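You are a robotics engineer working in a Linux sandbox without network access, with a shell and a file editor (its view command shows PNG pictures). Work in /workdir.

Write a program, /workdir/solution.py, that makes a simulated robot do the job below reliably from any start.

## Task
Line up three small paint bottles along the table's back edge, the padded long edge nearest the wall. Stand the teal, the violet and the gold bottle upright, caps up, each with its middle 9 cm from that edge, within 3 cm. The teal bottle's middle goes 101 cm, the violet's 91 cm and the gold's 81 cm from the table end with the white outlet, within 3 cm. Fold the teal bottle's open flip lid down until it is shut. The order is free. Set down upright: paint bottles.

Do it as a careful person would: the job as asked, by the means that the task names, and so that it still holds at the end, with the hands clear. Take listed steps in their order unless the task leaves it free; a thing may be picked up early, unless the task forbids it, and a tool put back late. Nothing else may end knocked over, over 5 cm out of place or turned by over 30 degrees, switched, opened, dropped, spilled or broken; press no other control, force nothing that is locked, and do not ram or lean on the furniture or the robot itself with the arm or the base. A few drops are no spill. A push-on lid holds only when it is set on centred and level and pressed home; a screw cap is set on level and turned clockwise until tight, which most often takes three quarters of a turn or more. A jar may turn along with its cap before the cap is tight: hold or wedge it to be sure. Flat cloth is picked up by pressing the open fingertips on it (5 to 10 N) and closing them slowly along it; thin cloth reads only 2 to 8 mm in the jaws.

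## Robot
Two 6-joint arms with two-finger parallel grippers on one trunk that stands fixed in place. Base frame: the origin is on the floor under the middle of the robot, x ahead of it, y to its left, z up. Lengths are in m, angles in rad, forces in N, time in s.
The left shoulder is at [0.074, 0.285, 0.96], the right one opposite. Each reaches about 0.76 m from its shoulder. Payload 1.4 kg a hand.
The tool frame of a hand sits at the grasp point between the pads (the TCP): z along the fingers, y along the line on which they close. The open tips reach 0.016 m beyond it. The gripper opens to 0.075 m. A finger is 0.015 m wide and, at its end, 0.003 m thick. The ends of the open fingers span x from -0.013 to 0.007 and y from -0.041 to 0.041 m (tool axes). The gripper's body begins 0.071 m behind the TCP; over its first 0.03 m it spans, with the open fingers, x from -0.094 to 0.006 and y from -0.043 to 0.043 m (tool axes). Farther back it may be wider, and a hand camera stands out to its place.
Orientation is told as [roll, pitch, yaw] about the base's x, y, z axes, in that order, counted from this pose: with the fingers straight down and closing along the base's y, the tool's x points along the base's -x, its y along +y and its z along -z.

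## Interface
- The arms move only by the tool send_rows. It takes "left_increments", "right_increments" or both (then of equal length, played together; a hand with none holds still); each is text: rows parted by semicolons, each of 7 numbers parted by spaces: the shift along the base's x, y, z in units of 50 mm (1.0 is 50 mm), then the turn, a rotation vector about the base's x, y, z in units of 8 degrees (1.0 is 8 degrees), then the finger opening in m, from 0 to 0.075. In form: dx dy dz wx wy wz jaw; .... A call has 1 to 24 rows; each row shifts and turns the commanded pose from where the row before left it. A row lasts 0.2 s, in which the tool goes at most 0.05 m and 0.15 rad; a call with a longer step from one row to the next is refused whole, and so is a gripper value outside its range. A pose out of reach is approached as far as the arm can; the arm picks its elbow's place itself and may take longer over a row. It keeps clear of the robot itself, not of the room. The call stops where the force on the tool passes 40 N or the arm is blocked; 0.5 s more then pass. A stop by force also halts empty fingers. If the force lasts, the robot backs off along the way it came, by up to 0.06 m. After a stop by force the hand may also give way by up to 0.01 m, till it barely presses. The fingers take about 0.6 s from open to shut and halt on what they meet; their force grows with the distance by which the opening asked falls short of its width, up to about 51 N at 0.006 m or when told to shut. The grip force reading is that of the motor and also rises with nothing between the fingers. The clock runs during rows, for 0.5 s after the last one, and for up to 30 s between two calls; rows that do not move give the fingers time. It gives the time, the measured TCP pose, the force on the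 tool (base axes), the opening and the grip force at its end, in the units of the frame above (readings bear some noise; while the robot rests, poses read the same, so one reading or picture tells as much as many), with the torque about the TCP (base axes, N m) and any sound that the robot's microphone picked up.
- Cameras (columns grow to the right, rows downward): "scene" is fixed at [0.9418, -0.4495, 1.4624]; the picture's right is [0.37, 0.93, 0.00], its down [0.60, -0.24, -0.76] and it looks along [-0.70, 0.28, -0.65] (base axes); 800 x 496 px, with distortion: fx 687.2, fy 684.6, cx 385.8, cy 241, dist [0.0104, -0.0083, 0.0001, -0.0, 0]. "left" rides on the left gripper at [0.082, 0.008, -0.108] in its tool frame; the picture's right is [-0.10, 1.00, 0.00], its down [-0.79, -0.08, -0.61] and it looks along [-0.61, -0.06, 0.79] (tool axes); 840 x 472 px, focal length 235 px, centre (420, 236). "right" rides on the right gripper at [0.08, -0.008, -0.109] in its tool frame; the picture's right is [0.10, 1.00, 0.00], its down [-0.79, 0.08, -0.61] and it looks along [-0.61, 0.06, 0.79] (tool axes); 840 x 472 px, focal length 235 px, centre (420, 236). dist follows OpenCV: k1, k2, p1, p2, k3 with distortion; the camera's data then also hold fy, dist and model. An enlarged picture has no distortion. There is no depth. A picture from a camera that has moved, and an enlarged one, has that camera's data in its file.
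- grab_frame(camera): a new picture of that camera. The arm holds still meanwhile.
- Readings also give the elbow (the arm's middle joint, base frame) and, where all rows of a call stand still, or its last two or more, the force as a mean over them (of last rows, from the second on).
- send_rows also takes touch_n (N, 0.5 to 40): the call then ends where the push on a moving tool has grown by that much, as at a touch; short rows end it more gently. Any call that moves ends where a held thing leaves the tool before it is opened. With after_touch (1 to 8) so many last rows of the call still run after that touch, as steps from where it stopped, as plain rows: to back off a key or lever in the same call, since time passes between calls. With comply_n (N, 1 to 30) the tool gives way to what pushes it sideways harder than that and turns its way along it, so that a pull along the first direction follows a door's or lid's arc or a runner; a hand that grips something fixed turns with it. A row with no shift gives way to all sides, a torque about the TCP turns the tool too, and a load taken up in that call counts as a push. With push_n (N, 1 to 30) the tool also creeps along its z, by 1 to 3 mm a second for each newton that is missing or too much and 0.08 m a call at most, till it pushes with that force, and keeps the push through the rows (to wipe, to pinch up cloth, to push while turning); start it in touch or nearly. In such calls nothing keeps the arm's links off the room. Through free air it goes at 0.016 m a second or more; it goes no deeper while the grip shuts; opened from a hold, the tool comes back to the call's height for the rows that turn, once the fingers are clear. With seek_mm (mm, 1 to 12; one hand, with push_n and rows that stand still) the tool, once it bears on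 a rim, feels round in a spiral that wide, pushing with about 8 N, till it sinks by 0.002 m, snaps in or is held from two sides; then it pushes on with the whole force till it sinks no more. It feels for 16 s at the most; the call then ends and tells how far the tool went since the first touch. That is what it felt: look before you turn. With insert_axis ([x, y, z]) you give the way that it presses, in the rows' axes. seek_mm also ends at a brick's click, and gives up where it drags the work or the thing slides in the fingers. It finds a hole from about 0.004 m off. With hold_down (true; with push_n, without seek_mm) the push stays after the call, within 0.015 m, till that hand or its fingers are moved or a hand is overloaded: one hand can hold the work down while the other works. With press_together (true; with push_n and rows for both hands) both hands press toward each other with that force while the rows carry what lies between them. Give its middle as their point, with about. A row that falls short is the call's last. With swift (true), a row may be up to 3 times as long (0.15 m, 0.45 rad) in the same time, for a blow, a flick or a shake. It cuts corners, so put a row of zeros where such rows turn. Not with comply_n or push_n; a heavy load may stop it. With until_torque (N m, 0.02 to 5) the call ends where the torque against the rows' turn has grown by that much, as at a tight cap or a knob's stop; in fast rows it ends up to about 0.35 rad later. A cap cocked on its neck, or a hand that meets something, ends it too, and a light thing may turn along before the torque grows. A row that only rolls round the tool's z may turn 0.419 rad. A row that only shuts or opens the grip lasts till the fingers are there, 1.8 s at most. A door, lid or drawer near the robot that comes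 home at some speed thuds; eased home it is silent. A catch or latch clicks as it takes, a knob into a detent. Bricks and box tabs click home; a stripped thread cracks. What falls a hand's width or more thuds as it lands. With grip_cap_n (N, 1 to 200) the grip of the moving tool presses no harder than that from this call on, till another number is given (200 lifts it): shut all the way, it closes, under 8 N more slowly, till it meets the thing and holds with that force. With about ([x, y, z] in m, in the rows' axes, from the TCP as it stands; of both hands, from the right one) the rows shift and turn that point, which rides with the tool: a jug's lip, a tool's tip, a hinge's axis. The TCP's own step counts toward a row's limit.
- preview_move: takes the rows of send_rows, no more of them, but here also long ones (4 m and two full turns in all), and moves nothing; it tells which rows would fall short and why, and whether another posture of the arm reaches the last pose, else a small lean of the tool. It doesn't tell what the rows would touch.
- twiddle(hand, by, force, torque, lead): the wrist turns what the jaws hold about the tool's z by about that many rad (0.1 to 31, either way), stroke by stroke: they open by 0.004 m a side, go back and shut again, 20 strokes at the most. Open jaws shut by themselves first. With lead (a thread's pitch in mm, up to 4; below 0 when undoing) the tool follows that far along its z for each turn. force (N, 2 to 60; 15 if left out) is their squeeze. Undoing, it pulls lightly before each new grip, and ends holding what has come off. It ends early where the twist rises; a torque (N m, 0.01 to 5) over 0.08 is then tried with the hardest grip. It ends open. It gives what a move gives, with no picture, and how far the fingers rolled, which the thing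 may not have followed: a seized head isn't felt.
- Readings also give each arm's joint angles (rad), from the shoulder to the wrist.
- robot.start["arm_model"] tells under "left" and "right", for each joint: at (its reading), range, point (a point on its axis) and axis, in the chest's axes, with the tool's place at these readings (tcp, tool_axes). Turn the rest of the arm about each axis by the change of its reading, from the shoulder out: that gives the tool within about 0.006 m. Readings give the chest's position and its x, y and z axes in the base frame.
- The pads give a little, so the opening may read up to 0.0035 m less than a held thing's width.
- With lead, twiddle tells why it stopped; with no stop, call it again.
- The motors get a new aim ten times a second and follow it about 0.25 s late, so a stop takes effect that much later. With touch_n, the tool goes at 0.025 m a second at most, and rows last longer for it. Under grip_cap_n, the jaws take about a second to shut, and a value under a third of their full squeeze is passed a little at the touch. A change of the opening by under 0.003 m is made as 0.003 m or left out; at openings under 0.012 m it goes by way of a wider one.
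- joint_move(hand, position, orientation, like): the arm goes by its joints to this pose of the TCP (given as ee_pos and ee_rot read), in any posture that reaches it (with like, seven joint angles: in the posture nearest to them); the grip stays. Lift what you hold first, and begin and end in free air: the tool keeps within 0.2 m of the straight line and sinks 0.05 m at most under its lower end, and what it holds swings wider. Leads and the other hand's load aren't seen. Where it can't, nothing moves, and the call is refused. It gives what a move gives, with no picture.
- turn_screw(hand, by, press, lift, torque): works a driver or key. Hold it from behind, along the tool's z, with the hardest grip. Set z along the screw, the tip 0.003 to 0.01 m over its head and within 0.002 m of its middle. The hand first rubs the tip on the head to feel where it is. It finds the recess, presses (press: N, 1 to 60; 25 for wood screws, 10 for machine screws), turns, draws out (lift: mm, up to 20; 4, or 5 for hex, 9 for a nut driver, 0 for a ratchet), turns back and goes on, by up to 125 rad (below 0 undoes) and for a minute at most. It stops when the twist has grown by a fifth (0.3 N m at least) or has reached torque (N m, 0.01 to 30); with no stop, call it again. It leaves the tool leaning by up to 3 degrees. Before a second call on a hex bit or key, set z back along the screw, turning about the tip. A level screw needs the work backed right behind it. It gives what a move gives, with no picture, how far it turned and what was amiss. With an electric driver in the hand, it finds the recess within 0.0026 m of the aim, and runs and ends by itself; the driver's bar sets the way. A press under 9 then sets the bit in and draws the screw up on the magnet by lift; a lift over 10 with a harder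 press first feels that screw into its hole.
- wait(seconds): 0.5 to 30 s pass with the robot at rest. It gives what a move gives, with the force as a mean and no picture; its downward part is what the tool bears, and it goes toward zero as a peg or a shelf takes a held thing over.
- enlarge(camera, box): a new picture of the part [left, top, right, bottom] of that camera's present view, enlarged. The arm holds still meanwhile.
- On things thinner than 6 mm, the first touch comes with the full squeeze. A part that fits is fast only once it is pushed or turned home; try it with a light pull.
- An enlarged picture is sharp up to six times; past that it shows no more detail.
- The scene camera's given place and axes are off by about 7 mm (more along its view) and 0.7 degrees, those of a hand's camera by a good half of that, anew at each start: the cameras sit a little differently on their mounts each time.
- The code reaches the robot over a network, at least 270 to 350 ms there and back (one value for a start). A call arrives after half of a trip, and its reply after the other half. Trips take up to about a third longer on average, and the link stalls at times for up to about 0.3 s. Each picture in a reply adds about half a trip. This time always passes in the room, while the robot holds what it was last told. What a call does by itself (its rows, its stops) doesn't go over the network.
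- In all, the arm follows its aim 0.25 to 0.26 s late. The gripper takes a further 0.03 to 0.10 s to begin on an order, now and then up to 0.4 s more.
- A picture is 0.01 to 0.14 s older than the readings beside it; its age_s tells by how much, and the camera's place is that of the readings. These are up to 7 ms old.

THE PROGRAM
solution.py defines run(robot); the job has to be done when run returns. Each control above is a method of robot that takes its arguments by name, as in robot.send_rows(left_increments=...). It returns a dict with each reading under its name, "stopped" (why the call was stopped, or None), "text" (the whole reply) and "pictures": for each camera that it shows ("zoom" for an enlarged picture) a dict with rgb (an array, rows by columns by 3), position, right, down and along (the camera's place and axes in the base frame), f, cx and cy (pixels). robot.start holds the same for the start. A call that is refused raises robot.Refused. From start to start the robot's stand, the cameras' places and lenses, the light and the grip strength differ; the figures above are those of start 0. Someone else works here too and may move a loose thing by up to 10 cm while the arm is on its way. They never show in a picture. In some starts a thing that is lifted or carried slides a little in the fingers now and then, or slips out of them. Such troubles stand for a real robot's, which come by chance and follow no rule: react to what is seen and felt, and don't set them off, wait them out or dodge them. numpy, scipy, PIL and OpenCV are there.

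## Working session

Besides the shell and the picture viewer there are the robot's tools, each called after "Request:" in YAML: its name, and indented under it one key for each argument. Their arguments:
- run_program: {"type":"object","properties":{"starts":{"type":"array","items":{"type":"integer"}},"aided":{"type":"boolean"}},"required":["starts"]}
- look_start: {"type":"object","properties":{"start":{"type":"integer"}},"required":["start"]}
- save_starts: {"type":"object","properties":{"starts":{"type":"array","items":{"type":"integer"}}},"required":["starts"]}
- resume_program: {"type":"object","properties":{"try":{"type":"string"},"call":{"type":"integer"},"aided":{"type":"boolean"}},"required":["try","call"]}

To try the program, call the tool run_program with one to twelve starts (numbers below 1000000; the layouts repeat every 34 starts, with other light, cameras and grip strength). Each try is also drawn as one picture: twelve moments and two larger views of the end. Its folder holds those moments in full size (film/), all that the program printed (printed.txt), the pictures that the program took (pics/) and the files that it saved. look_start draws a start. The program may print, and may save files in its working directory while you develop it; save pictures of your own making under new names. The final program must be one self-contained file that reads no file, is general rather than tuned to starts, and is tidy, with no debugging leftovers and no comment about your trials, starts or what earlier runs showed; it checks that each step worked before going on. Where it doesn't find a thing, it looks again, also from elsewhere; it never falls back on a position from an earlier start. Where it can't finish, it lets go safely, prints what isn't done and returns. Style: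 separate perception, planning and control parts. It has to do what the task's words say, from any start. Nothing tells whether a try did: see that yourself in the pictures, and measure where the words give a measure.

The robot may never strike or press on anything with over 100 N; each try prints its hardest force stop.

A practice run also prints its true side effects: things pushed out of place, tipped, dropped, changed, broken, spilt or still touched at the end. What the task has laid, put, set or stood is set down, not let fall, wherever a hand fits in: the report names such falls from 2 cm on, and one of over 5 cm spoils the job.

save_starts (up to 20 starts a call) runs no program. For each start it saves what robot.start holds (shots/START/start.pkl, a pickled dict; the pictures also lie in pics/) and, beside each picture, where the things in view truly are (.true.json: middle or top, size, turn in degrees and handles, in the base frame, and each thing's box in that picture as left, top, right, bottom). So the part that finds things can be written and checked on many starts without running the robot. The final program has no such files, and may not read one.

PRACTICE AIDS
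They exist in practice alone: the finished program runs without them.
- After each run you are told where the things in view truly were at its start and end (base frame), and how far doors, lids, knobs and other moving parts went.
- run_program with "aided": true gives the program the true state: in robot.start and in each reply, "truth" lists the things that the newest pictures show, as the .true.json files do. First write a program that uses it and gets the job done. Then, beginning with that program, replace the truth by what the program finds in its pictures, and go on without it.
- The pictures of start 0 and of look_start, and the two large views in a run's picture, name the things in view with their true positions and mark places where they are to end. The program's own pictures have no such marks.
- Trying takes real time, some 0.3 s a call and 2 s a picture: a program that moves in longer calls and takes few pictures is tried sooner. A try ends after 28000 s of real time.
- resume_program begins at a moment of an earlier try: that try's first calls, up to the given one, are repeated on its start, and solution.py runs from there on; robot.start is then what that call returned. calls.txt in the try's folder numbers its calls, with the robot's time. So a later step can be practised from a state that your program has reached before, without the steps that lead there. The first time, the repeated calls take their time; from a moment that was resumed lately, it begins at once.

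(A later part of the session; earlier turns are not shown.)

View /workdir/runs/002_start1/pics/000_scene.png

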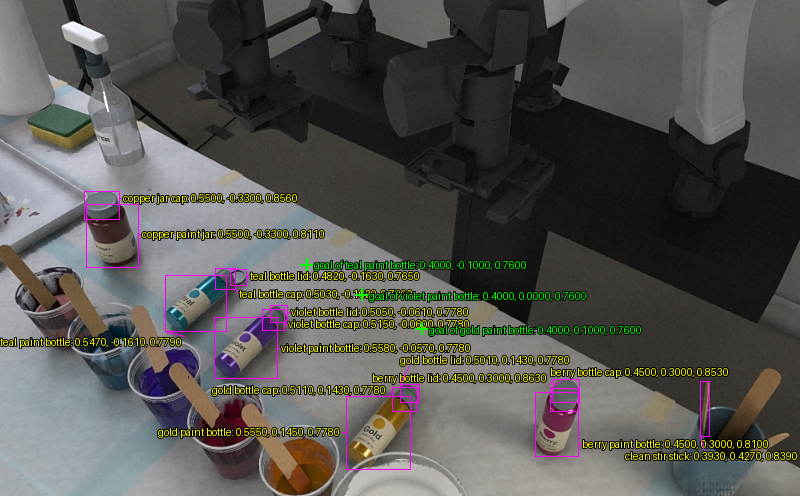

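```bash
cd /workdir; cat > /tmp/tab.py <<'E'
import json,pickle,numpy as np
for s in range(34):
    T={}
    for c in ['scene','left','right']:
        for t in json.load(open(f'shots/{s}/pics/000_{c}.true.json'))['things']:
            T.setdefault(t['name'],t)
    st=pickle.load(open(f'shots/{s}/start.pkl','rb'))
    print('==',s,'cam',st['pictures']['scene']['position'],'L',st['left_ee_pos'],'R',st['right_ee_pos'],'chest',st['chest position'])
    p=T.get('padded table back'); print('   back',p and (p['top'],p['yaw'],p['size']))
    for n in ['teal','violet','gold','berry']:
        b=T.get(n+' paint bottle'); l=T.get(n+' bottle lid')
        print('   ',n,b and (b['centre'],b['yaw'],b['tilt'],b['size']), l and (l['centre'],l['now'],l['pivot']))
E
python3 /tmp/tab.py; python3 - <<'E'
import json,collections
C=collections.Counter()
for s in range(34):
    T=set()
    for c in ['scene','left','right']:
        for t in json.load(open(f'/workdir/shots/{s}/pics/000_{c}.true.json'))['things']: T.add(t['name'])
    C.update(T)
print(C)
E
```

```text
== 0 cam [ 0.9418 -0.4495  1.4624] L [0.2701, 0.0302, 0.9511] R [0.2145, -0.5077, 0.9958] chest [0.0, 0.0, 0.9601]
   back ([0.335, -0.05, 0.762], 90.0, [0.72, 0.12])
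    teal ([0.497, -0.211, 0.779], 92.0, 89, [0.033, 0.033, 0.096]) ([0.432, -0.213, 0.765], 87.5, [0.445, -0.212, 0.766])
    violet ([0.508, -0.107, 0.778], 94.0, 90, [0.033, 0.033, 0.096]) ([0.455, -0.111, 0.778], 0.0, [0.457, -0.111, 0.764])
    gold ([0.505, 0.095, 0.778], 92.0, 90, [0.033, 0.033, 0.096]) ([0.451, 0.093, 0.778], 0.0, [0.453, 0.093, 0.764])
    berry ([0.4, 0.25, 0.81], 90.0, 0, [0.033, 0.033, 0.096]) ([0.4, 0.25, 0.863], -0.0, [0.387, 0.25, 0.861])
== 1 cam [0.8909 0.4108 1.4549] L [0.3131, 0.1209, 0.9506] R [0.3542, -0.1745, 0.9503] chest [0.0, 0.0, 0.96]
   back ([0.385, 0.0, 0.762], 90.0, [0.72, 0.12])
    teal ([0.547, -0.161, 0.779], 92.0, 89, [0.033, 0.033, 0.096]) ([0.482, -0.163, 0.765], 87.5, [0.495, -0.162, 0.766])
    violet ([0.558, -0.057, 0.778], 94.0, 90, [0.033, 0.033, 0.096]) ([0.505, -0.061, 0.778], 0.0, [0.507, -0.061, 0.764])
    gold ([0.555, 0.145, 0.778], 92.0, 90, [0.033, 0.033, 0.096]) ([0.501, 0.143, 0.778], 0.0, [0.503, 0.143, 0.764])
    berry ([0.45, 0.3, 0.81], 90.0, 0, [0.033, 0.033, 0.096]) ([0.45, 0.3, 0.863], -0.0, [0.437, 0.3, 0.861])
== 2 cam [0.6644 0.603  1.4101] L [0.2691, 0.0452, 0.9512] R [0.3388, -0.2059, 0.9509] chest [0.0, -0.0002, 0.9599]
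   back ([0.335, 0.0, 0.762], 90.0, [0.72, 0.12])
    teal ([0.497, -0.161, 0.779], 92.0, 89, [0.033, 0.033, 0.096]) ([0.432, -0.163, 0.765], 87.5, [0.445, -0.162, 0.766])
    violet ([0.508, -0.057, 0.778], 94.0, 90, [0.033, 0.033, 0.096]) ([0.455, -0.061, 0.778], 0.0, [0.457, -0.061, 0.764])
    gold ([0.505, 0.145, 0.778], 92.0, 90, [0.033, 0.033, 0.096]) ([0.451, 0.143, 0.778], 0.0, [0.453, 0.143, 0.764])
    berry ([0.4, 0.3, 0.81], 90.0, 0, [0.033, 0.033, 0.096]) ([0.4, 0.3, 0.863], -0.0, [0.387, 0.3, 0.861])
== 3 cam [ 0.9494 -0.3091  1.4371] L [0.2712, 0.0371, 0.9508] R [0.3494, -0.2729, 0.9502] chest [0.0, -0.0001, 0.9599]
   back ([0.335, -0.05, 0.762], 90.0, [0.72, 0.12])
    teal ([0.497, -0.211, 0.779], 92.0, 89, [0.033, 0.033, 0.096]) ([0.432, -0.213, 0.765], 87.5, [0.445, -0.212, 0.766])
    violet ([0.508, -0.107, 0.778], 94.0, 90, [0.033, 0.033, 0.096]) ([0.455, -0.111, 0.778], 0.0, [0.457, -0.111, 0.764])
    gold ([0.505, 0.095, 0.778], 92.0, 90, [0.033, 0.033, 0.096]) ([0.451, 0.093, 0.778], 0.0, [0.453, 0.093, 0.764])
    berry ([0.4, 0.25, 0.81], 90.0, 0, [0.033, 0.033, 0.096]) ([0.4, 0.25, 0.863], -0.0, [0.387, 0.25, 0.861])
== 4 cam [0.8032 0.3763 1.5497] L [0.3246, 0.0757, 0.9511] R [0.3264, -0.2238, 0.9499] chest [-0.0001, 0.0, 0.96]
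   back ([0.385, 0.0, 0.762], 90.0, [0.72, 0.12])
    teal ([0.547, -0.16, 0.779], 92.0, 89, [0.033, 0.033, 0.096]) ([0.482, -0.163, 0.765], 87.5, [0.495, -0.162, 0.766])
    violet ([0.558, -0.057, 0.778], 94.0, 90, [0.033, 0.033, 0.096]) ([0.505, -0.061, 0.778], 0.0, [0.507, -0.061, 0.764])
    gold ([0.554, 0.145, 0.778], 92.0, 90, [0.033, 0.033, 0.096]) ([0.501, 0.143, 0.778], 0.0, [0.503, 0.143, 0.764])
    berry ([0.45, 0.3, 0.81], 90.0, 0, [0.033, 0.033, 0.096]) ([0.45, 0.3, 0.863], -0.0, [0.437, 0.3, 0.861])
== 5 cam [ 0.6173 -0.7291  1.4634] L [0.2572, 0.0922, 1.0092] R [0.2368, -0.4901, 0.9887] chest [0.0, 0.0001, 0.9599]
   back ([0.335, 0.0, 0.762], 90.0, [0.72, 0.12])
    teal ([0.497, -0.161, 0.779], 92.0, 89, [0.033, 0.033, 0.096]) ([0.432, -0.163, 0.765], 87.5, [0.445, -0.162, 0.766])
    violet ([0.508, -0.057, 0.778], 94.0, 90, [0.033, 0.033, 0.096]) ([0.455, -0.061, 0.778], 0.0, [0.457, -0.061, 0.764])
    gold ([0.505, 0.145, 0.778], 92.0, 90, [0.033, 0.033, 0.096]) ([0.451, 0.143, 0.778], 0.0, [0.453, 0.143, 0.764])
    berry ([0.4, 0.3, 0.81], 90.0, 0, [0.033, 0.033, 0.096]) ([0.4, 0.3, 0.863], -0.0, [0.387, 0.3, 0.861])
== 6 cam [ 0.8189 -0.3767  1.5307] L [0.2642, 0.0699, 0.9837] R [0.2889, -0.2687, 0.9495] chest [-0.0, -0.0002, 0.96]
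   back ([0.335, -0.05, 0.762], 90.0, [0.72, 0.12])
    teal ([0.497, -0.211, 0.779], 92.0, 89, [0.033, 0.033, 0.096]) ([0.432, -0.213, 0.765], 87.5, [0.445, -0.212, 0.766])
    violet ([0.508, -0.107, 0.778], 94.0, 90, [0.033, 0.033, 0.096]) ([0.455, -0.111, 0.778], 0.0, [0.457, -0.111, 0.764])
    gold ([0.505, 0.095, 0.778], 92.0, 90, [0.033, 0.033, 0.096]) ([0.451, 0.093, 0.778], 0.0, [0.453, 0.093, 0.764])
    berry ([0.4, 0.25, 0.81], 90.0, 0, [0.033, 0.033, 0.096]) ([0.4, 0.25, 0.863], -0.0, [0.387, 0.25, 0.861])
== 7 cam [0.2723 0.6455 1.457 ] L [0.2593, 0.0825, 0.9867] R [0.348, -0.1886, 0.9503] chest [-0.0001, 0.0001, 0.96]
   back ([0.385, 0.0, 0.762], 90.0, [0.72, 0.12])
    teal ([0.547, -0.161, 0.779], 92.0, 89, [0.033, 0.033, 0.096]) ([0.482, -0.163, 0.765], 87.5, [0.495, -0.162, 0.766])
    violet ([0.558, -0.057, 0.778], 94.0, 90, [0.033, 0.033, 0.096]) ([0.505, -0.061, 0.778], 0.0, [0.507, -0.061, 0.764])
    gold ([0.555, 0.145, 0.778], 92.0, 90, [0.033, 0.033, 0.096]) ([0.501, 0.143, 0.778], 0.0, [0.503, 0.143, 0.764])
    berry ([0.45, 0.3, 0.81], 90.0, 0, [0.033, 0.033, 0.096]) ([0.45, 0.3, 0.863], -0.0, [0.437, 0.3, 0.861])
== 8 cam [ 0.9011 -0.0995  1.5371] L [0.2664, 0.0653, 0.9879] R [0.3286, -0.2204, 0.95] chest [0.0, 0.0, 0.9602]
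   back ([0.335, 0.0, 0.762], 90.0, [0.72, 0.12])
    teal ([0.497, -0.16, 0.779], 92.0, 89, [0.033, 0.033, 0.096]) ([0.432, -0.163, 0.765], 87.5, [0.445, -0.162, 0.766])
    violet ([0.508, -0.057, 0.778], 94.0, 90, [0.033, 0.033, 0.096]) ([0.455, -0.061, 0.778], 0.0, [0.457, -0.061, 0.764])
    gold ([0.504, 0.145, 0.778], 92.0, 90, [0.033, 0.033, 0.096]) ([0.451, 0.143, 0.778], 0.0, [0.453, 0.143, 0.764])
    berry ([0.4, 0.3, 0.81], 90.0, 0, [0.033, 0.033, 0.096]) ([0.4, 0.3, 0.863], -0.0, [0.387, 0.3, 0.861])
== 9 cam [ 0.937  -0.0618  1.512 ] L [0.2695, 0.0533, 0.9516] R [0.3222, -0.2264, 0.9501] chest [0.0002, 0.0001, 0.9597]
   back ([0.335, -0.05, 0.762], 90.0, [0.72, 0.12])
    teal ([0.497, -0.211, 0.779], 92.0, 89, [0.033, 0.033, 0.096]) ([0.432, -0.213, 0.765], 87.5, [0.445, -0.212, 0.766])
    violet ([0.508, -0.107, 0.778], 94.0, 90, [0.033, 0.033, 0.096]) ([0.455, -0.111, 0.778], 0.0, [0.457, -0.111, 0.764])
    gold ([0.505, 0.095, 0.778], 92.0, 90, [0.033, 0.033, 0.096]) ([0.451, 0.093, 0.778], 0.0, [0.453, 0.093, 0.764])
    berry ([0.4, 0.25, 0.81], 90.0, 0, [0.033, 0.033, 0.096]) ([0.4, 0.25, 0.863], -0.0, [0.387, 0.25, 0.861])
== 10 cam [0.9425 0.2464 1.5024] L [0.2654, 0.0685, 1.0086] R [0.3519, -0.1794, 0.9501] chest [0.0001, -0.0001, 0.96]
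   back ([0.385, 0.0, 0.762], 90.0, [0.72, 0.12])
    teal ([0.547, -0.161, 0.779], 92.0, 89, [0.033, 0.033, 0.096]) ([0.482, -0.163, 0.765], 87.5, [0.495, -0.162, 0.766])
    violet ([0.558, -0.057, 0.778], 94.0, 90, [0.033, 0.033, 0.096]) ([0.505, -0.061, 0.778], 0.0, [0.507, -0.061, 0.764])
    gold ([0.555, 0.145, 0.778], 92.0, 90, [0.033, 0.033, 0.096]) ([0.501, 0.143, 0.778], 0.0, [0.503, 0.143, 0.764])
    berry None ([0.45, 0.3, 0.863], -0.0, [0.437, 0.3, 0.861])
== 11 cam [ 0.9707 -0.4827  1.3949] L [0.3241, 0.0827, 0.951] R [0.2367, -0.4897, 1.0059] chest [0.0, -0.0001, 0.9599]
   back ([0.335, 0.0, 0.762], 90.0, [0.72, 0.12])
    teal ([0.497, -0.161, 0.779], 92.0, 89, [0.033, 0.033, 0.096]) ([0.432, -0.163, 0.765], 87.5, [0.445, -0.162, 0.766])
    violet ([0.508, -0.057, 0.778], 94.0, 90, [0.033, 0.033, 0.096]) ([0.455, -0.061, 0.778], 0.0, [0.457, -0.061, 0.764])
    gold ([0.505, 0.145, 0.778], 92.0, 90, [0.033, 0.033, 0.096]) ([0.451, 0.143, 0.778], 0.0, [0.453, 0.143, 0.764])
    berry ([0.4, 0.3, 0.81], 90.0, 0, [0.033, 0.033, 0.096]) ([0.4, 0.3, 0.863], -0.0, [0.387, 0.3, 0.861])
== 12 cam [0.6431 0.5396 1.4409] L [0.2698, 0.0385, 0.9511] R [0.3141, -0.2383, 1.0259] chest [0.0, -0.0001, 0.9598]
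   back ([0.335, -0.05, 0.762], 90.0, [0.72, 0.12])
    teal ([0.497, -0.211, 0.779], 92.0, 89, [0.033, 0.033, 0.096]) ([0.432, -0.213, 0.765], 87.5, [0.445, -0.212, 0.766])
    violet ([0.508, -0.107, 0.778], 94.0, 90, [0.033, 0.033, 0.096]) ([0.455, -0.111, 0.778], 0.0, [0.457, -0.111, 0.764])
    gold ([0.505, 0.095, 0.778], 92.0, 90, [0.033, 0.033, 0.096]) ([0.451, 0.093, 0.778], 0.0, [0.453, 0.093, 0.764])
    berry ([0.4, 0.25, 0.81], 90.0, 0, [0.033, 0.033, 0.096]) ([0.4, 0.25, 0.863], -0.0, [0.387, 0.25, 0.861])
== 13 cam [0.9099 0.0431 1.5794] L [0.2625, 0.0724, 0.9718] R [0.3188, -0.2346, 0.9903] chest [0.0001, 0.0001, 0.9602]
   back ([0.385, 0.0, 0.762], 90.0, [0.72, 0.12])
    teal ([0.547, -0.16, 0.779], 92.0, 89, [0.033, 0.033, 0.096]) ([0.482, -0.163, 0.765], 87.5, [0.495, -0.162, 0.766])
    violet ([0.558, -0.057, 0.778], 94.0, 90, [0.033, 0.033, 0.096]) ([0.505, -0.061, 0.778], 0.0, [0.507, -0.061, 0.764])
    gold ([0.554, 0.145, 0.778], 92.0, 90, [0.033, 0.033, 0.096]) ([0.501, 0.143, 0.778], 0.0, [0.503, 0.143, 0.764])
    berry None ([0.45, 0.3, 0.863], -0.0, [0.437, 0.3, 0.861])
== 14 cam [ 0.7554 -0.6461  1.472 ] L [0.2681, 0.0443, 0.9508] R [0.2363, -0.4894, 1.0092] chest [-0.0, 0.0001, 0.9602]
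   back ([0.335, 0.0, 0.762], 90.0, [0.72, 0.12])
    teal ([0.497, -0.161, 0.779], 92.0, 89, [0.033, 0.033, 0.096]) ([0.432, -0.163, 0.765], 87.5, [0.445, -0.162, 0.766])
    violet ([0.508, -0.057, 0.778], 94.0, 90, [0.033, 0.033, 0.096]) ([0.455, -0.061, 0.778], 0.0, [0.457, -0.061, 0.764])
    gold ([0.505, 0.145, 0.778], 92.0, 90, [0.033, 0.033, 0.096]) ([0.451, 0.143, 0.778], 0.0, [0.453, 0.143, 0.764])
    berry ([0.4, 0.3, 0.81], 90.0, 0, [0.033, 0.033, 0.096]) ([0.4, 0.3, 0.863], -0.0, [0.387, 0.3, 0.861])
== 15 cam [0.8507 0.1726 1.5512] L [0.2662, 0.0646, 0.9938] R [0.3081, -0.2454, 1.0262] chest [0.0, 0.0001, 0.96]
   back ([0.335, -0.05, 0.762], 90.0, [0.72, 0.12])
    teal ([0.497, -0.211, 0.779], 92.0, 89, [0.033, 0.033, 0.096]) ([0.432, -0.213, 0.765], 87.5, [0.445, -0.212, 0.766])
    violet ([0.508, -0.107, 0.778], 94.0, 90, [0.033, 0.033, 0.096]) ([0.455, -0.111, 0.778], 0.0, [0.457, -0.111, 0.764])
    gold ([0.505, 0.095, 0.778], 92.0, 90, [0.033, 0.033, 0.096]) ([0.451, 0.093, 0.778], 0.0, [0.453, 0.093, 0.764])
    berry ([0.4, 0.25, 0.81], 90.0, 0, [0.033, 0.033, 0.096]) ([0.4, 0.25, 0.863], -0.0, [0.387, 0.25, 0.861])
== 16 cam [0.675  0.6484 1.3758] L [0.2529, 0.0999, 1.0191] R [0.2775, -0.1881, 1.0264] chest [-0.0001, 0.0, 0.9601]
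   back ([0.385, 0.0, 0.762], 90.0, [0.72, 0.12])
    teal ([0.547, -0.161, 0.779], 92.0, 89, [0.033, 0.033, 0.096]) ([0.482, -0.163, 0.765], 87.5, [0.495, -0.162, 0.766])
    violet ([0.558, -0.057, 0.778], 94.0, 90, [0.033, 0.033, 0.096]) ([0.505, -0.061, 0.778], 0.0, [0.507, -0.061, 0.764])
    gold ([0.555, 0.145, 0.778], 92.0, 90, [0.033, 0.033, 0.096]) ([0.501, 0.143, 0.778], 0.0, [0.503, 0.143, 0.764])
    berry ([0.45, 0.3, 0.81], 90.0, 0, [0.033, 0.033, 0.096]) ([0.45, 0.3, 0.863], -0.0, [0.437, 0.3, 0.861])
== 17 cam [0.8722 0.3203 1.4856] L [0.2622, 0.0711, 1.0026] R [0.2736, -0.1926, 1.0196] chest [-0.0, 0.0001, 0.9599]
   back ([0.335, 0.0, 0.762], 90.0, [0.72, 0.12])
    teal ([0.497, -0.161, 0.779], 92.0, 89, [0.033, 0.033, 0.096]) ([0.432, -0.163, 0.765], 87.5, [0.445, -0.162, 0.766])
    violet ([0.508, -0.057, 0.778], 94.0, 90, [0.033, 0.033, 0.096]) ([0.455, -0.061, 0.778], 0.0, [0.457, -0.061, 0.764])
    gold ([0.505, 0.145, 0.778], 92.0, 90, [0.033, 0.033, 0.096]) ([0.451, 0.143, 0.778], 0.0, [0.453, 0.143, 0.764])
    berry ([0.4, 0.3, 0.81], 90.0, 0, [0.033, 0.033, 0.096]) ([0.4, 0.3, 0.863], -0.0, [0.387, 0.3, 0.861])
== 18 cam [0.48   0.6088 1.5148] L [0.3223, 0.0847, 0.9512] R [0.24, -0.4879, 0.9877] chest [-0.0002, 0.0, 0.9599]
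   back ([0.385, 0.0, 0.762], 90.0, [0.72, 0.12])
    teal ([0.547, -0.161, 0.779], 92.0, 89, [0.033, 0.033, 0.096]) ([0.482, -0.163, 0.765], 87.5, [0.495, -0.162, 0.766])
    violet ([0.558, -0.057, 0.778], 94.0, 90, [0.033, 0.033, 0.096]) ([0.505, -0.061, 0.778], 0.0, [0.507, -0.061, 0.764])
    gold ([0.555, 0.145, 0.778], 92.0, 90, [0.033, 0.033, 0.096]) ([0.501, 0.143, 0.778], 0.0, [0.503, 0.143, 0.764])
    berry ([0.45, 0.3, 0.81], 90.0, 0, [0.033, 0.033, 0.096]) ([0.45, 0.3, 0.863], -0.0, [0.437, 0.3, 0.861])
== 19 cam [1.0014 0.2908 1.3436] L [0.3238, 0.0786, 0.951] R [0.3136, -0.2379, 0.9507] chest [0.0, -0.0002, 0.96]
   back ([0.335, 0.0, 0.762], 90.0, [0.72, 0.12])
    teal ([0.497, -0.16, 0.779], 92.0, 89, [0.033, 0.033, 0.096]) ([0.432, -0.163, 0.765], 87.5, [0.445, -0.162, 0.766])
    violet ([0.508, -0.057, 0.778], 94.0, 90, [0.033, 0.033, 0.096]) ([0.455, -0.061, 0.778], 0.0, [0.457, -0.061, 0.764])
    gold ([0.504, 0.145, 0.778], 92.0, 90, [0.033, 0.033, 0.096]) ([0.451, 0.143, 0.778], 0.0, [0.453, 0.143, 0.764])
    berry ([0.4, 0.3, 0.81], 90.0, 0, [0.033, 0.033, 0.096]) ([0.4, 0.3, 0.863], -0.0, [0.387, 0.3, 0.861])
== 20 cam [ 0.9143 -0.1543  1.5586] L [0.3105, 0.121, 0.9743] R [0.3476, -0.1895, 0.9503] chest [0.0001, -0.0001, 0.9599]
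   back ([0.385, 0.0, 0.762], 90.0, [0.72, 0.12])
    teal ([0.547, -0.161, 0.779], 92.0, 89, [0.033, 0.033, 0.096]) ([0.482, -0.163, 0.765], 87.5, [0.495, -0.162, 0.766])
    violet ([0.558, -0.057, 0.778], 94.0, 90, [0.033, 0.033, 0.096]) ([0.505, -0.061, 0.778], 0.0, [0.507, -0.061, 0.764])
    gold ([0.555, 0.145, 0.778], 92.0, 90, [0.033, 0.033, 0.096]) ([0.501, 0.143, 0.778], 0.0, [0.503, 0.143, 0.764])
    berry ([0.45, 0.3, 0.81], 90.0, 0, [0.033, 0.033, 0.096]) ([0.45, 0.3, 0.863], -0.0, [0.437, 0.3, 0.861])
== 21 cam [ 1.097  -0.7089  1.6873] L [0.3238, 0.0822, 0.9509] R [0.2365, -0.4906, 0.9759] chest [0.0001, 0.0002, 0.96]
   back ([0.335, 0.0, 0.762], 90.0, [0.72, 0.12])
    teal ([0.497, -0.161, 0.779], 92.0, 89, [0.033, 0.033, 0.096]) ([0.432, -0.163, 0.765], 87.5, [0.445, -0.162, 0.766])
    violet ([0.508, -0.057, 0.778], 94.0, 90, [0.033, 0.033, 0.096]) ([0.455, -0.061, 0.778], 0.0, [0.457, -0.061, 0.764])
    gold ([0.505, 0.145, 0.778], 92.0, 90, [0.033, 0.033, 0.096]) ([0.451, 0.143, 0.778], 0.0, [0.453, 0.143, 0.764])
    berry ([0.4, 0.3, 0.81], 90.0, 0, [0.033, 0.033, 0.096]) ([0.4, 0.3, 0.863], -0.0, [0.387, 0.3, 0.861])
== 22 cam [ 0.5328 -0.6861  1.3906] L [0.26, 0.0867, 1.0098] R [0.3215, -0.2301, 0.9758] chest [-0.0, -0.0, 0.9599]
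   back ([0.385, 0.0, 0.762], 90.0, [0.72, 0.12])
    teal ([0.547, -0.16, 0.779], 92.0, 89, [0.033, 0.033, 0.096]) ([0.482, -0.163, 0.765], 87.5, [0.495, -0.162, 0.766])
    violet ([0.558, -0.057, 0.778], 94.0, 90, [0.033, 0.033, 0.096]) ([0.505, -0.061, 0.778], 0.0, [0.507, -0.061, 0.764])
    gold ([0.554, 0.145, 0.778], 92.0, 90, [0.033, 0.033, 0.096]) ([0.501, 0.143, 0.778], 0.0, [0.503, 0.143, 0.764])
    berry None ([0.45, 0.3, 0.863], -0.0, [0.437, 0.3, 0.861])
== 23 cam [0.877  0.0232 1.5662] L [0.3122, 0.1157, 0.9865] R [0.3422, -0.1978, 0.9501] chest [0.0, 0.0001, 0.96]
   back ([0.335, 0.0, 0.762], 90.0, [0.72, 0.12])
    teal ([0.497, -0.161, 0.779], 92.0, 89, [0.033, 0.033, 0.096]) ([0.432, -0.163, 0.765], 87.5, [0.445, -0.162, 0.766])
    violet ([0.508, -0.057, 0.778], 94.0, 90, [0.033, 0.033, 0.096]) ([0.455, -0.061, 0.778], 0.0, [0.457, -0.061, 0.764])
    gold ([0.505, 0.145, 0.778], 92.0, 90, [0.033, 0.033, 0.096]) ([0.451, 0.143, 0.778], 0.0, [0.453, 0.143, 0.764])
    berry ([0.4, 0.3, 0.81], 90.0, 0, [0.033, 0.033, 0.096]) ([0.4, 0.3, 0.863], -0.0, [0.387, 0.3, 0.861])
== 24 cam [0.9722 0.0078 1.5248] L [0.3266, 0.0731, 0.951] R [0.3414, -0.1995, 0.9747] chest [0.0001, 0.0001, 0.9601]
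   back ([0.385, 0.0, 0.762], 90.0, [0.72, 0.12])
    teal ([0.547, -0.16, 0.779], 92.0, 89, [0.033, 0.033, 0.096]) ([0.482, -0.163, 0.765], 87.5, [0.495, -0.162, 0.766])
    violet ([0.558, -0.057, 0.778], 94.0, 90, [0.033, 0.033, 0.096]) ([0.505, -0.061, 0.778], 0.0, [0.507, -0.061, 0.764])
    gold ([0.554, 0.145, 0.778], 92.0, 90, [0.033, 0.033, 0.096]) ([0.501, 0.143, 0.778], 0.0, [0.503, 0.143, 0.764])
    berry ([0.45, 0.3, 0.81], 90.0, 0, [0.033, 0.033, 0.096]) ([0.45, 0.3, 0.863], -0.0, [0.437, 0.3, 0.861])
== 25 cam [ 0.8812 -0.5536  1.439 ] L [0.3268, 0.0726, 0.9509] R [0.2366, -0.49, 1.0157] chest [0.0, -0.0001, 0.96]
   back ([0.335, 0.0, 0.762], 90.0, [0.72, 0.12])
    teal ([0.497, -0.161, 0.779], 92.0, 89, [0.033, 0.033, 0.096]) ([0.432, -0.163, 0.765], 87.5, [0.445, -0.162, 0.766])
    violet ([0.508, -0.057, 0.778], 94.0, 90, [0.033, 0.033, 0.096]) ([0.455, -0.061, 0.778], 0.0, [0.457, -0.061, 0.764])
    gold ([0.505, 0.145, 0.778], 92.0, 90, [0.033, 0.033, 0.096]) ([0.451, 0.143, 0.778], 0.0, [0.453, 0.143, 0.764])
    berry ([0.4, 0.3, 0.81], 90.0, 0, [0.033, 0.033, 0.096]) ([0.4, 0.3, 0.863], -0.0, [0.387, 0.3, 0.861])
== 26 cam [0.9284 0.4111 1.3534] L [0.3145, 0.1105, 0.9766] R [0.3201, -0.2321, 1.0129] chest [0.0001, 0.0001, 0.9599]
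   back ([0.335, 0.0, 0.762], 90.0, [0.72, 0.12])
    teal ([0.497, -0.16, 0.779], 92.0, 89, [0.033, 0.033, 0.096]) ([0.432, -0.163, 0.765], 87.5, [0.445, -0.162, 0.766])
    violet ([0.508, -0.057, 0.778], 94.0, 90, [0.033, 0.033, 0.096]) ([0.455, -0.061, 0.778], 0.0, [0.457, -0.061, 0.764])
    gold ([0.504, 0.145, 0.778], 92.0, 90, [0.033, 0.033, 0.096]) ([0.451, 0.143, 0.778], 0.0, [0.453, 0.143, 0.764])
    berry ([0.4, 0.3, 0.81], 90.0, 0, [0.033, 0.033, 0.096]) ([0.4, 0.3, 0.863], -0.0, [0.387, 0.3, 0.861])
== 27 cam [ 0.9562 -0.17    1.4631] L [0.269, 0.0532, 0.9504] R [0.3483, -0.1853, 0.9504] chest [0.0, -0.0001, 0.9598]
   back ([0.335, 0.0, 0.762], 90.0, [0.72, 0.12])
    teal ([0.497, -0.161, 0.779], 92.0, 89, [0.033, 0.033, 0.096]) ([0.432, -0.163, 0.765], 87.5, [0.445, -0.162, 0.766])
    violet ([0.508, -0.057, 0.778], 94.0, 90, [0.033, 0.033, 0.096]) ([0.455, -0.061, 0.778], 0.0, [0.457, -0.061, 0.764])
    gold ([0.505, 0.145, 0.778], 92.0, 90, [0.033, 0.033, 0.096]) ([0.451, 0.143, 0.778], 0.0, [0.453, 0.143, 0.764])
    berry ([0.4, 0.3, 0.81], 90.0, 0, [0.033, 0.033, 0.096]) ([0.4, 0.3, 0.863], -0.0, [0.387, 0.3, 0.861])
== 28 cam [0.8996 0.4376 1.3661] L [0.3193, 0.0939, 0.9508] R [0.3587, -0.2607, 0.9501] chest [-0.0001, 0.0001, 0.9598]
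   back ([0.335, 0.0, 0.762], 90.0, [0.72, 0.12])
    teal ([0.497, -0.161, 0.779], 92.0, 89, [0.033, 0.033, 0.096]) ([0.432, -0.163, 0.765], 87.5, [0.445, -0.162, 0.766])
    violet ([0.508, -0.057, 0.778], 94.0, 90, [0.033, 0.033, 0.096]) ([0.455, -0.061, 0.778], 0.0, [0.457, -0.061, 0.764])
    gold ([0.505, 0.145, 0.778], 92.0, 90, [0.033, 0.033, 0.096]) ([0.451, 0.143, 0.778], 0.0, [0.453, 0.143, 0.764])
    berry ([0.4, 0.3, 0.81], 90.0, 0, [0.033, 0.033, 0.096]) ([0.4, 0.3, 0.863], -0.0, [0.387, 0.3, 0.861])
== 29 cam [0.886  0.1846 1.5314] L [0.3219, 0.0863, 0.9507] R [0.3404, -0.2035, 0.9506] chest [0.0001, 0.0, 0.96]
   back ([0.335, 0.0, 0.762], 90.0, [0.72, 0.12])
    teal ([0.497, -0.161, 0.779], 92.0, 89, [0.033, 0.033, 0.096]) ([0.432, -0.163, 0.765], 87.5, [0.445, -0.162, 0.766])
    violet ([0.508, -0.057, 0.778], 94.0, 90, [0.033, 0.033, 0.096]) ([0.455, -0.061, 0.778], 0.0, [0.457, -0.061, 0.764])
    gold ([0.505, 0.145, 0.778], 92.0, 90, [0.033, 0.033, 0.096]) ([0.451, 0.143, 0.778], 0.0, [0.453, 0.143, 0.764])
    berry ([0.4, 0.3, 0.81], 90.0, 0, [0.033, 0.033, 0.096]) ([0.4, 0.3, 0.863], -0.0, [0.387, 0.3, 0.861])
== 30 cam [ 0.957  -0.3157  1.3917] L [0.2572, 0.0953, 1.0161] R [0.2897, -0.1681, 1.0217] chest [0.0, 0.0001, 0.9602]
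   back ([0.335, 0.0, 0.762], 90.0, [0.72, 0.12])
    teal ([0.497, -0.161, 0.779], 92.0, 89, [0.033, 0.033, 0.096]) ([0.432, -0.163, 0.765], 87.5, [0.445, -0.162, 0.766])
    violet ([0.508, -0.057, 0.778], 94.0, 90, [0.033, 0.033, 0.096]) ([0.455, -0.061, 0.778], 0.0, [0.457, -0.061, 0.764])
    gold ([0.505, 0.145, 0.778], 92.0, 90, [0.033, 0.033, 0.096]) ([0.451, 0.143, 0.778], 0.0, [0.453, 0.143, 0.764])
    berry ([0.4, 0.3, 0.81], 90.0, 0, [0.033, 0.033, 0.096]) ([0.4, 0.3, 0.863], -0.0, [0.387, 0.3, 0.861])
== 31 cam [0.7562 0.3453 1.5654] L [0.3243, 0.0822, 0.9509] R [0.3189, -0.2342, 0.9499] chest [-0.0, 0.0003, 0.96]
   back ([0.335, 0.0, 0.762], 90.0, [0.72, 0.12])
    teal ([0.497, -0.16, 0.779], 92.0, 89, [0.033, 0.033, 0.096]) ([0.432, -0.163, 0.765], 87.5, [0.445, -0.162, 0.766])
    violet ([0.508, -0.057, 0.778], 94.0, 90, [0.033, 0.033, 0.096]) ([0.455, -0.061, 0.778], 0.0, [0.457, -0.061, 0.764])
    gold ([0.504, 0.145, 0.778], 92.0, 90, [0.033, 0.033, 0.096]) ([0.451, 0.143, 0.778], 0.0, [0.453, 0.143, 0.764])
    berry ([0.4, 0.3, 0.81], 90.0, 0, [0.033, 0.033, 0.096]) ([0.4, 0.3, 0.863], -0.0, [0.387, 0.3, 0.861])
== 32 cam [ 1.0227 -0.8753  1.5808] L [0.2667, 0.0535, 0.9764] R [0.2369, -0.49, 0.9972] chest [-0.0, 0.0001, 0.9598]
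   back ([0.335, 0.0, 0.762], 90.0, [0.72, 0.12])
    teal ([0.497, -0.161, 0.779], 92.0, 89, [0.033, 0.033, 0.096]) ([0.432, -0.163, 0.765], 87.5, [0.445, -0.162, 0.766])
    violet ([0.508, -0.057, 0.778], 94.0, 90, [0.033, 0.033, 0.096]) ([0.455, -0.061, 0.778], 0.0, [0.457, -0.061, 0.764])
    gold ([0.505, 0.145, 0.778], 92.0, 90, [0.033, 0.033, 0.096]) ([0.451, 0.143, 0.778], 0.0, [0.453, 0.143, 0.764])
    berry ([0.4, 0.3, 0.81], 90.0, 0, [0.033, 0.033, 0.096]) ([0.4, 0.3, 0.863], -0.0, [0.387, 0.3, 0.861])
== 33 cam [ 0.4334 -0.9605  1.7997] L [0.3233, 0.086, 0.951] R [0.2372, -0.4896, 0.9935] chest [-0.0, 0.0001, 0.96]
   back ([0.335, 0.0, 0.762], 90.0, [0.72, 0.12])
    teal ([0.497, -0.161, 0.779], 92.0, 89, [0.033, 0.033, 0.096]) ([0.432, -0.163, 0.765], 87.5, [0.445, -0.162, 0.766])
    violet ([0.508, -0.057, 0.778], 94.0, 90, [0.033, 0.033, 0.096]) ([0.455, -0.061, 0.778], 0.0, [0.457, -0.061, 0.764])
    gold ([0.505, 0.145, 0.778], 92.0, 90, [0.033, 0.033, 0.096]) ([0.451, 0.143, 0.778], 0.0, [0.453, 0.143, 0.764])
    berry ([0.4, 0.3, 0.81], 90.0, 0, [0.033, 0.033, 0.096]) ([0.4, 0.3, 0.863], -0.0, [0.387, 0.3, 0.861])
Counter({'teal paint bottle': 34, 'padded table back': 34, 'gold bottle cap': 34, 'berry bottle lid': 34, 'violet bottle lid': 34, 'violet paint bottle': 34, 'violet bottle cap': 34, 'teal bottle lid': 34, 'berry bottle cap': 34, 'gold bottle lid': 34, 'gold paint bottle': 34, 'berry paint bottle': 31, 'copper jar cap': 28, 'teal bottle cap': 28, 'copper paint jar': 26, 'water spray bottle': 23, 'spray trigger': 9, 'sponge': 8, 'teal stir stick': 8, 'clean stir stick': 4, 'gold stir stick': 4, 'violet stir stick': 1})
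```

```bash
cd /workdir; mkdir -p my; python3 - <<'E'
import cv2,numpy as np
for k in range(3):
    ims=[]
    for s in range(k*12,k*12+12):
        if s<34:
            im=cv2.imread(f'shots/{s}/pics/000_scene.png'); im=cv2.resize(im,(640,397),interpolation=cv2.INTER_AREA); cv2.putText(im,str(s),(5,25),0,0.9,(0,255,255),2)
        else: im=np.zeros((397,640,3),np.uint8)
        ims.append(im)
    cv2.imwrite(f'my/m{k}.png',np.vstack([np.hstack(ims[i*3:i*3+3]) for i in range(4)]))
E
```

```text
(no output)
```

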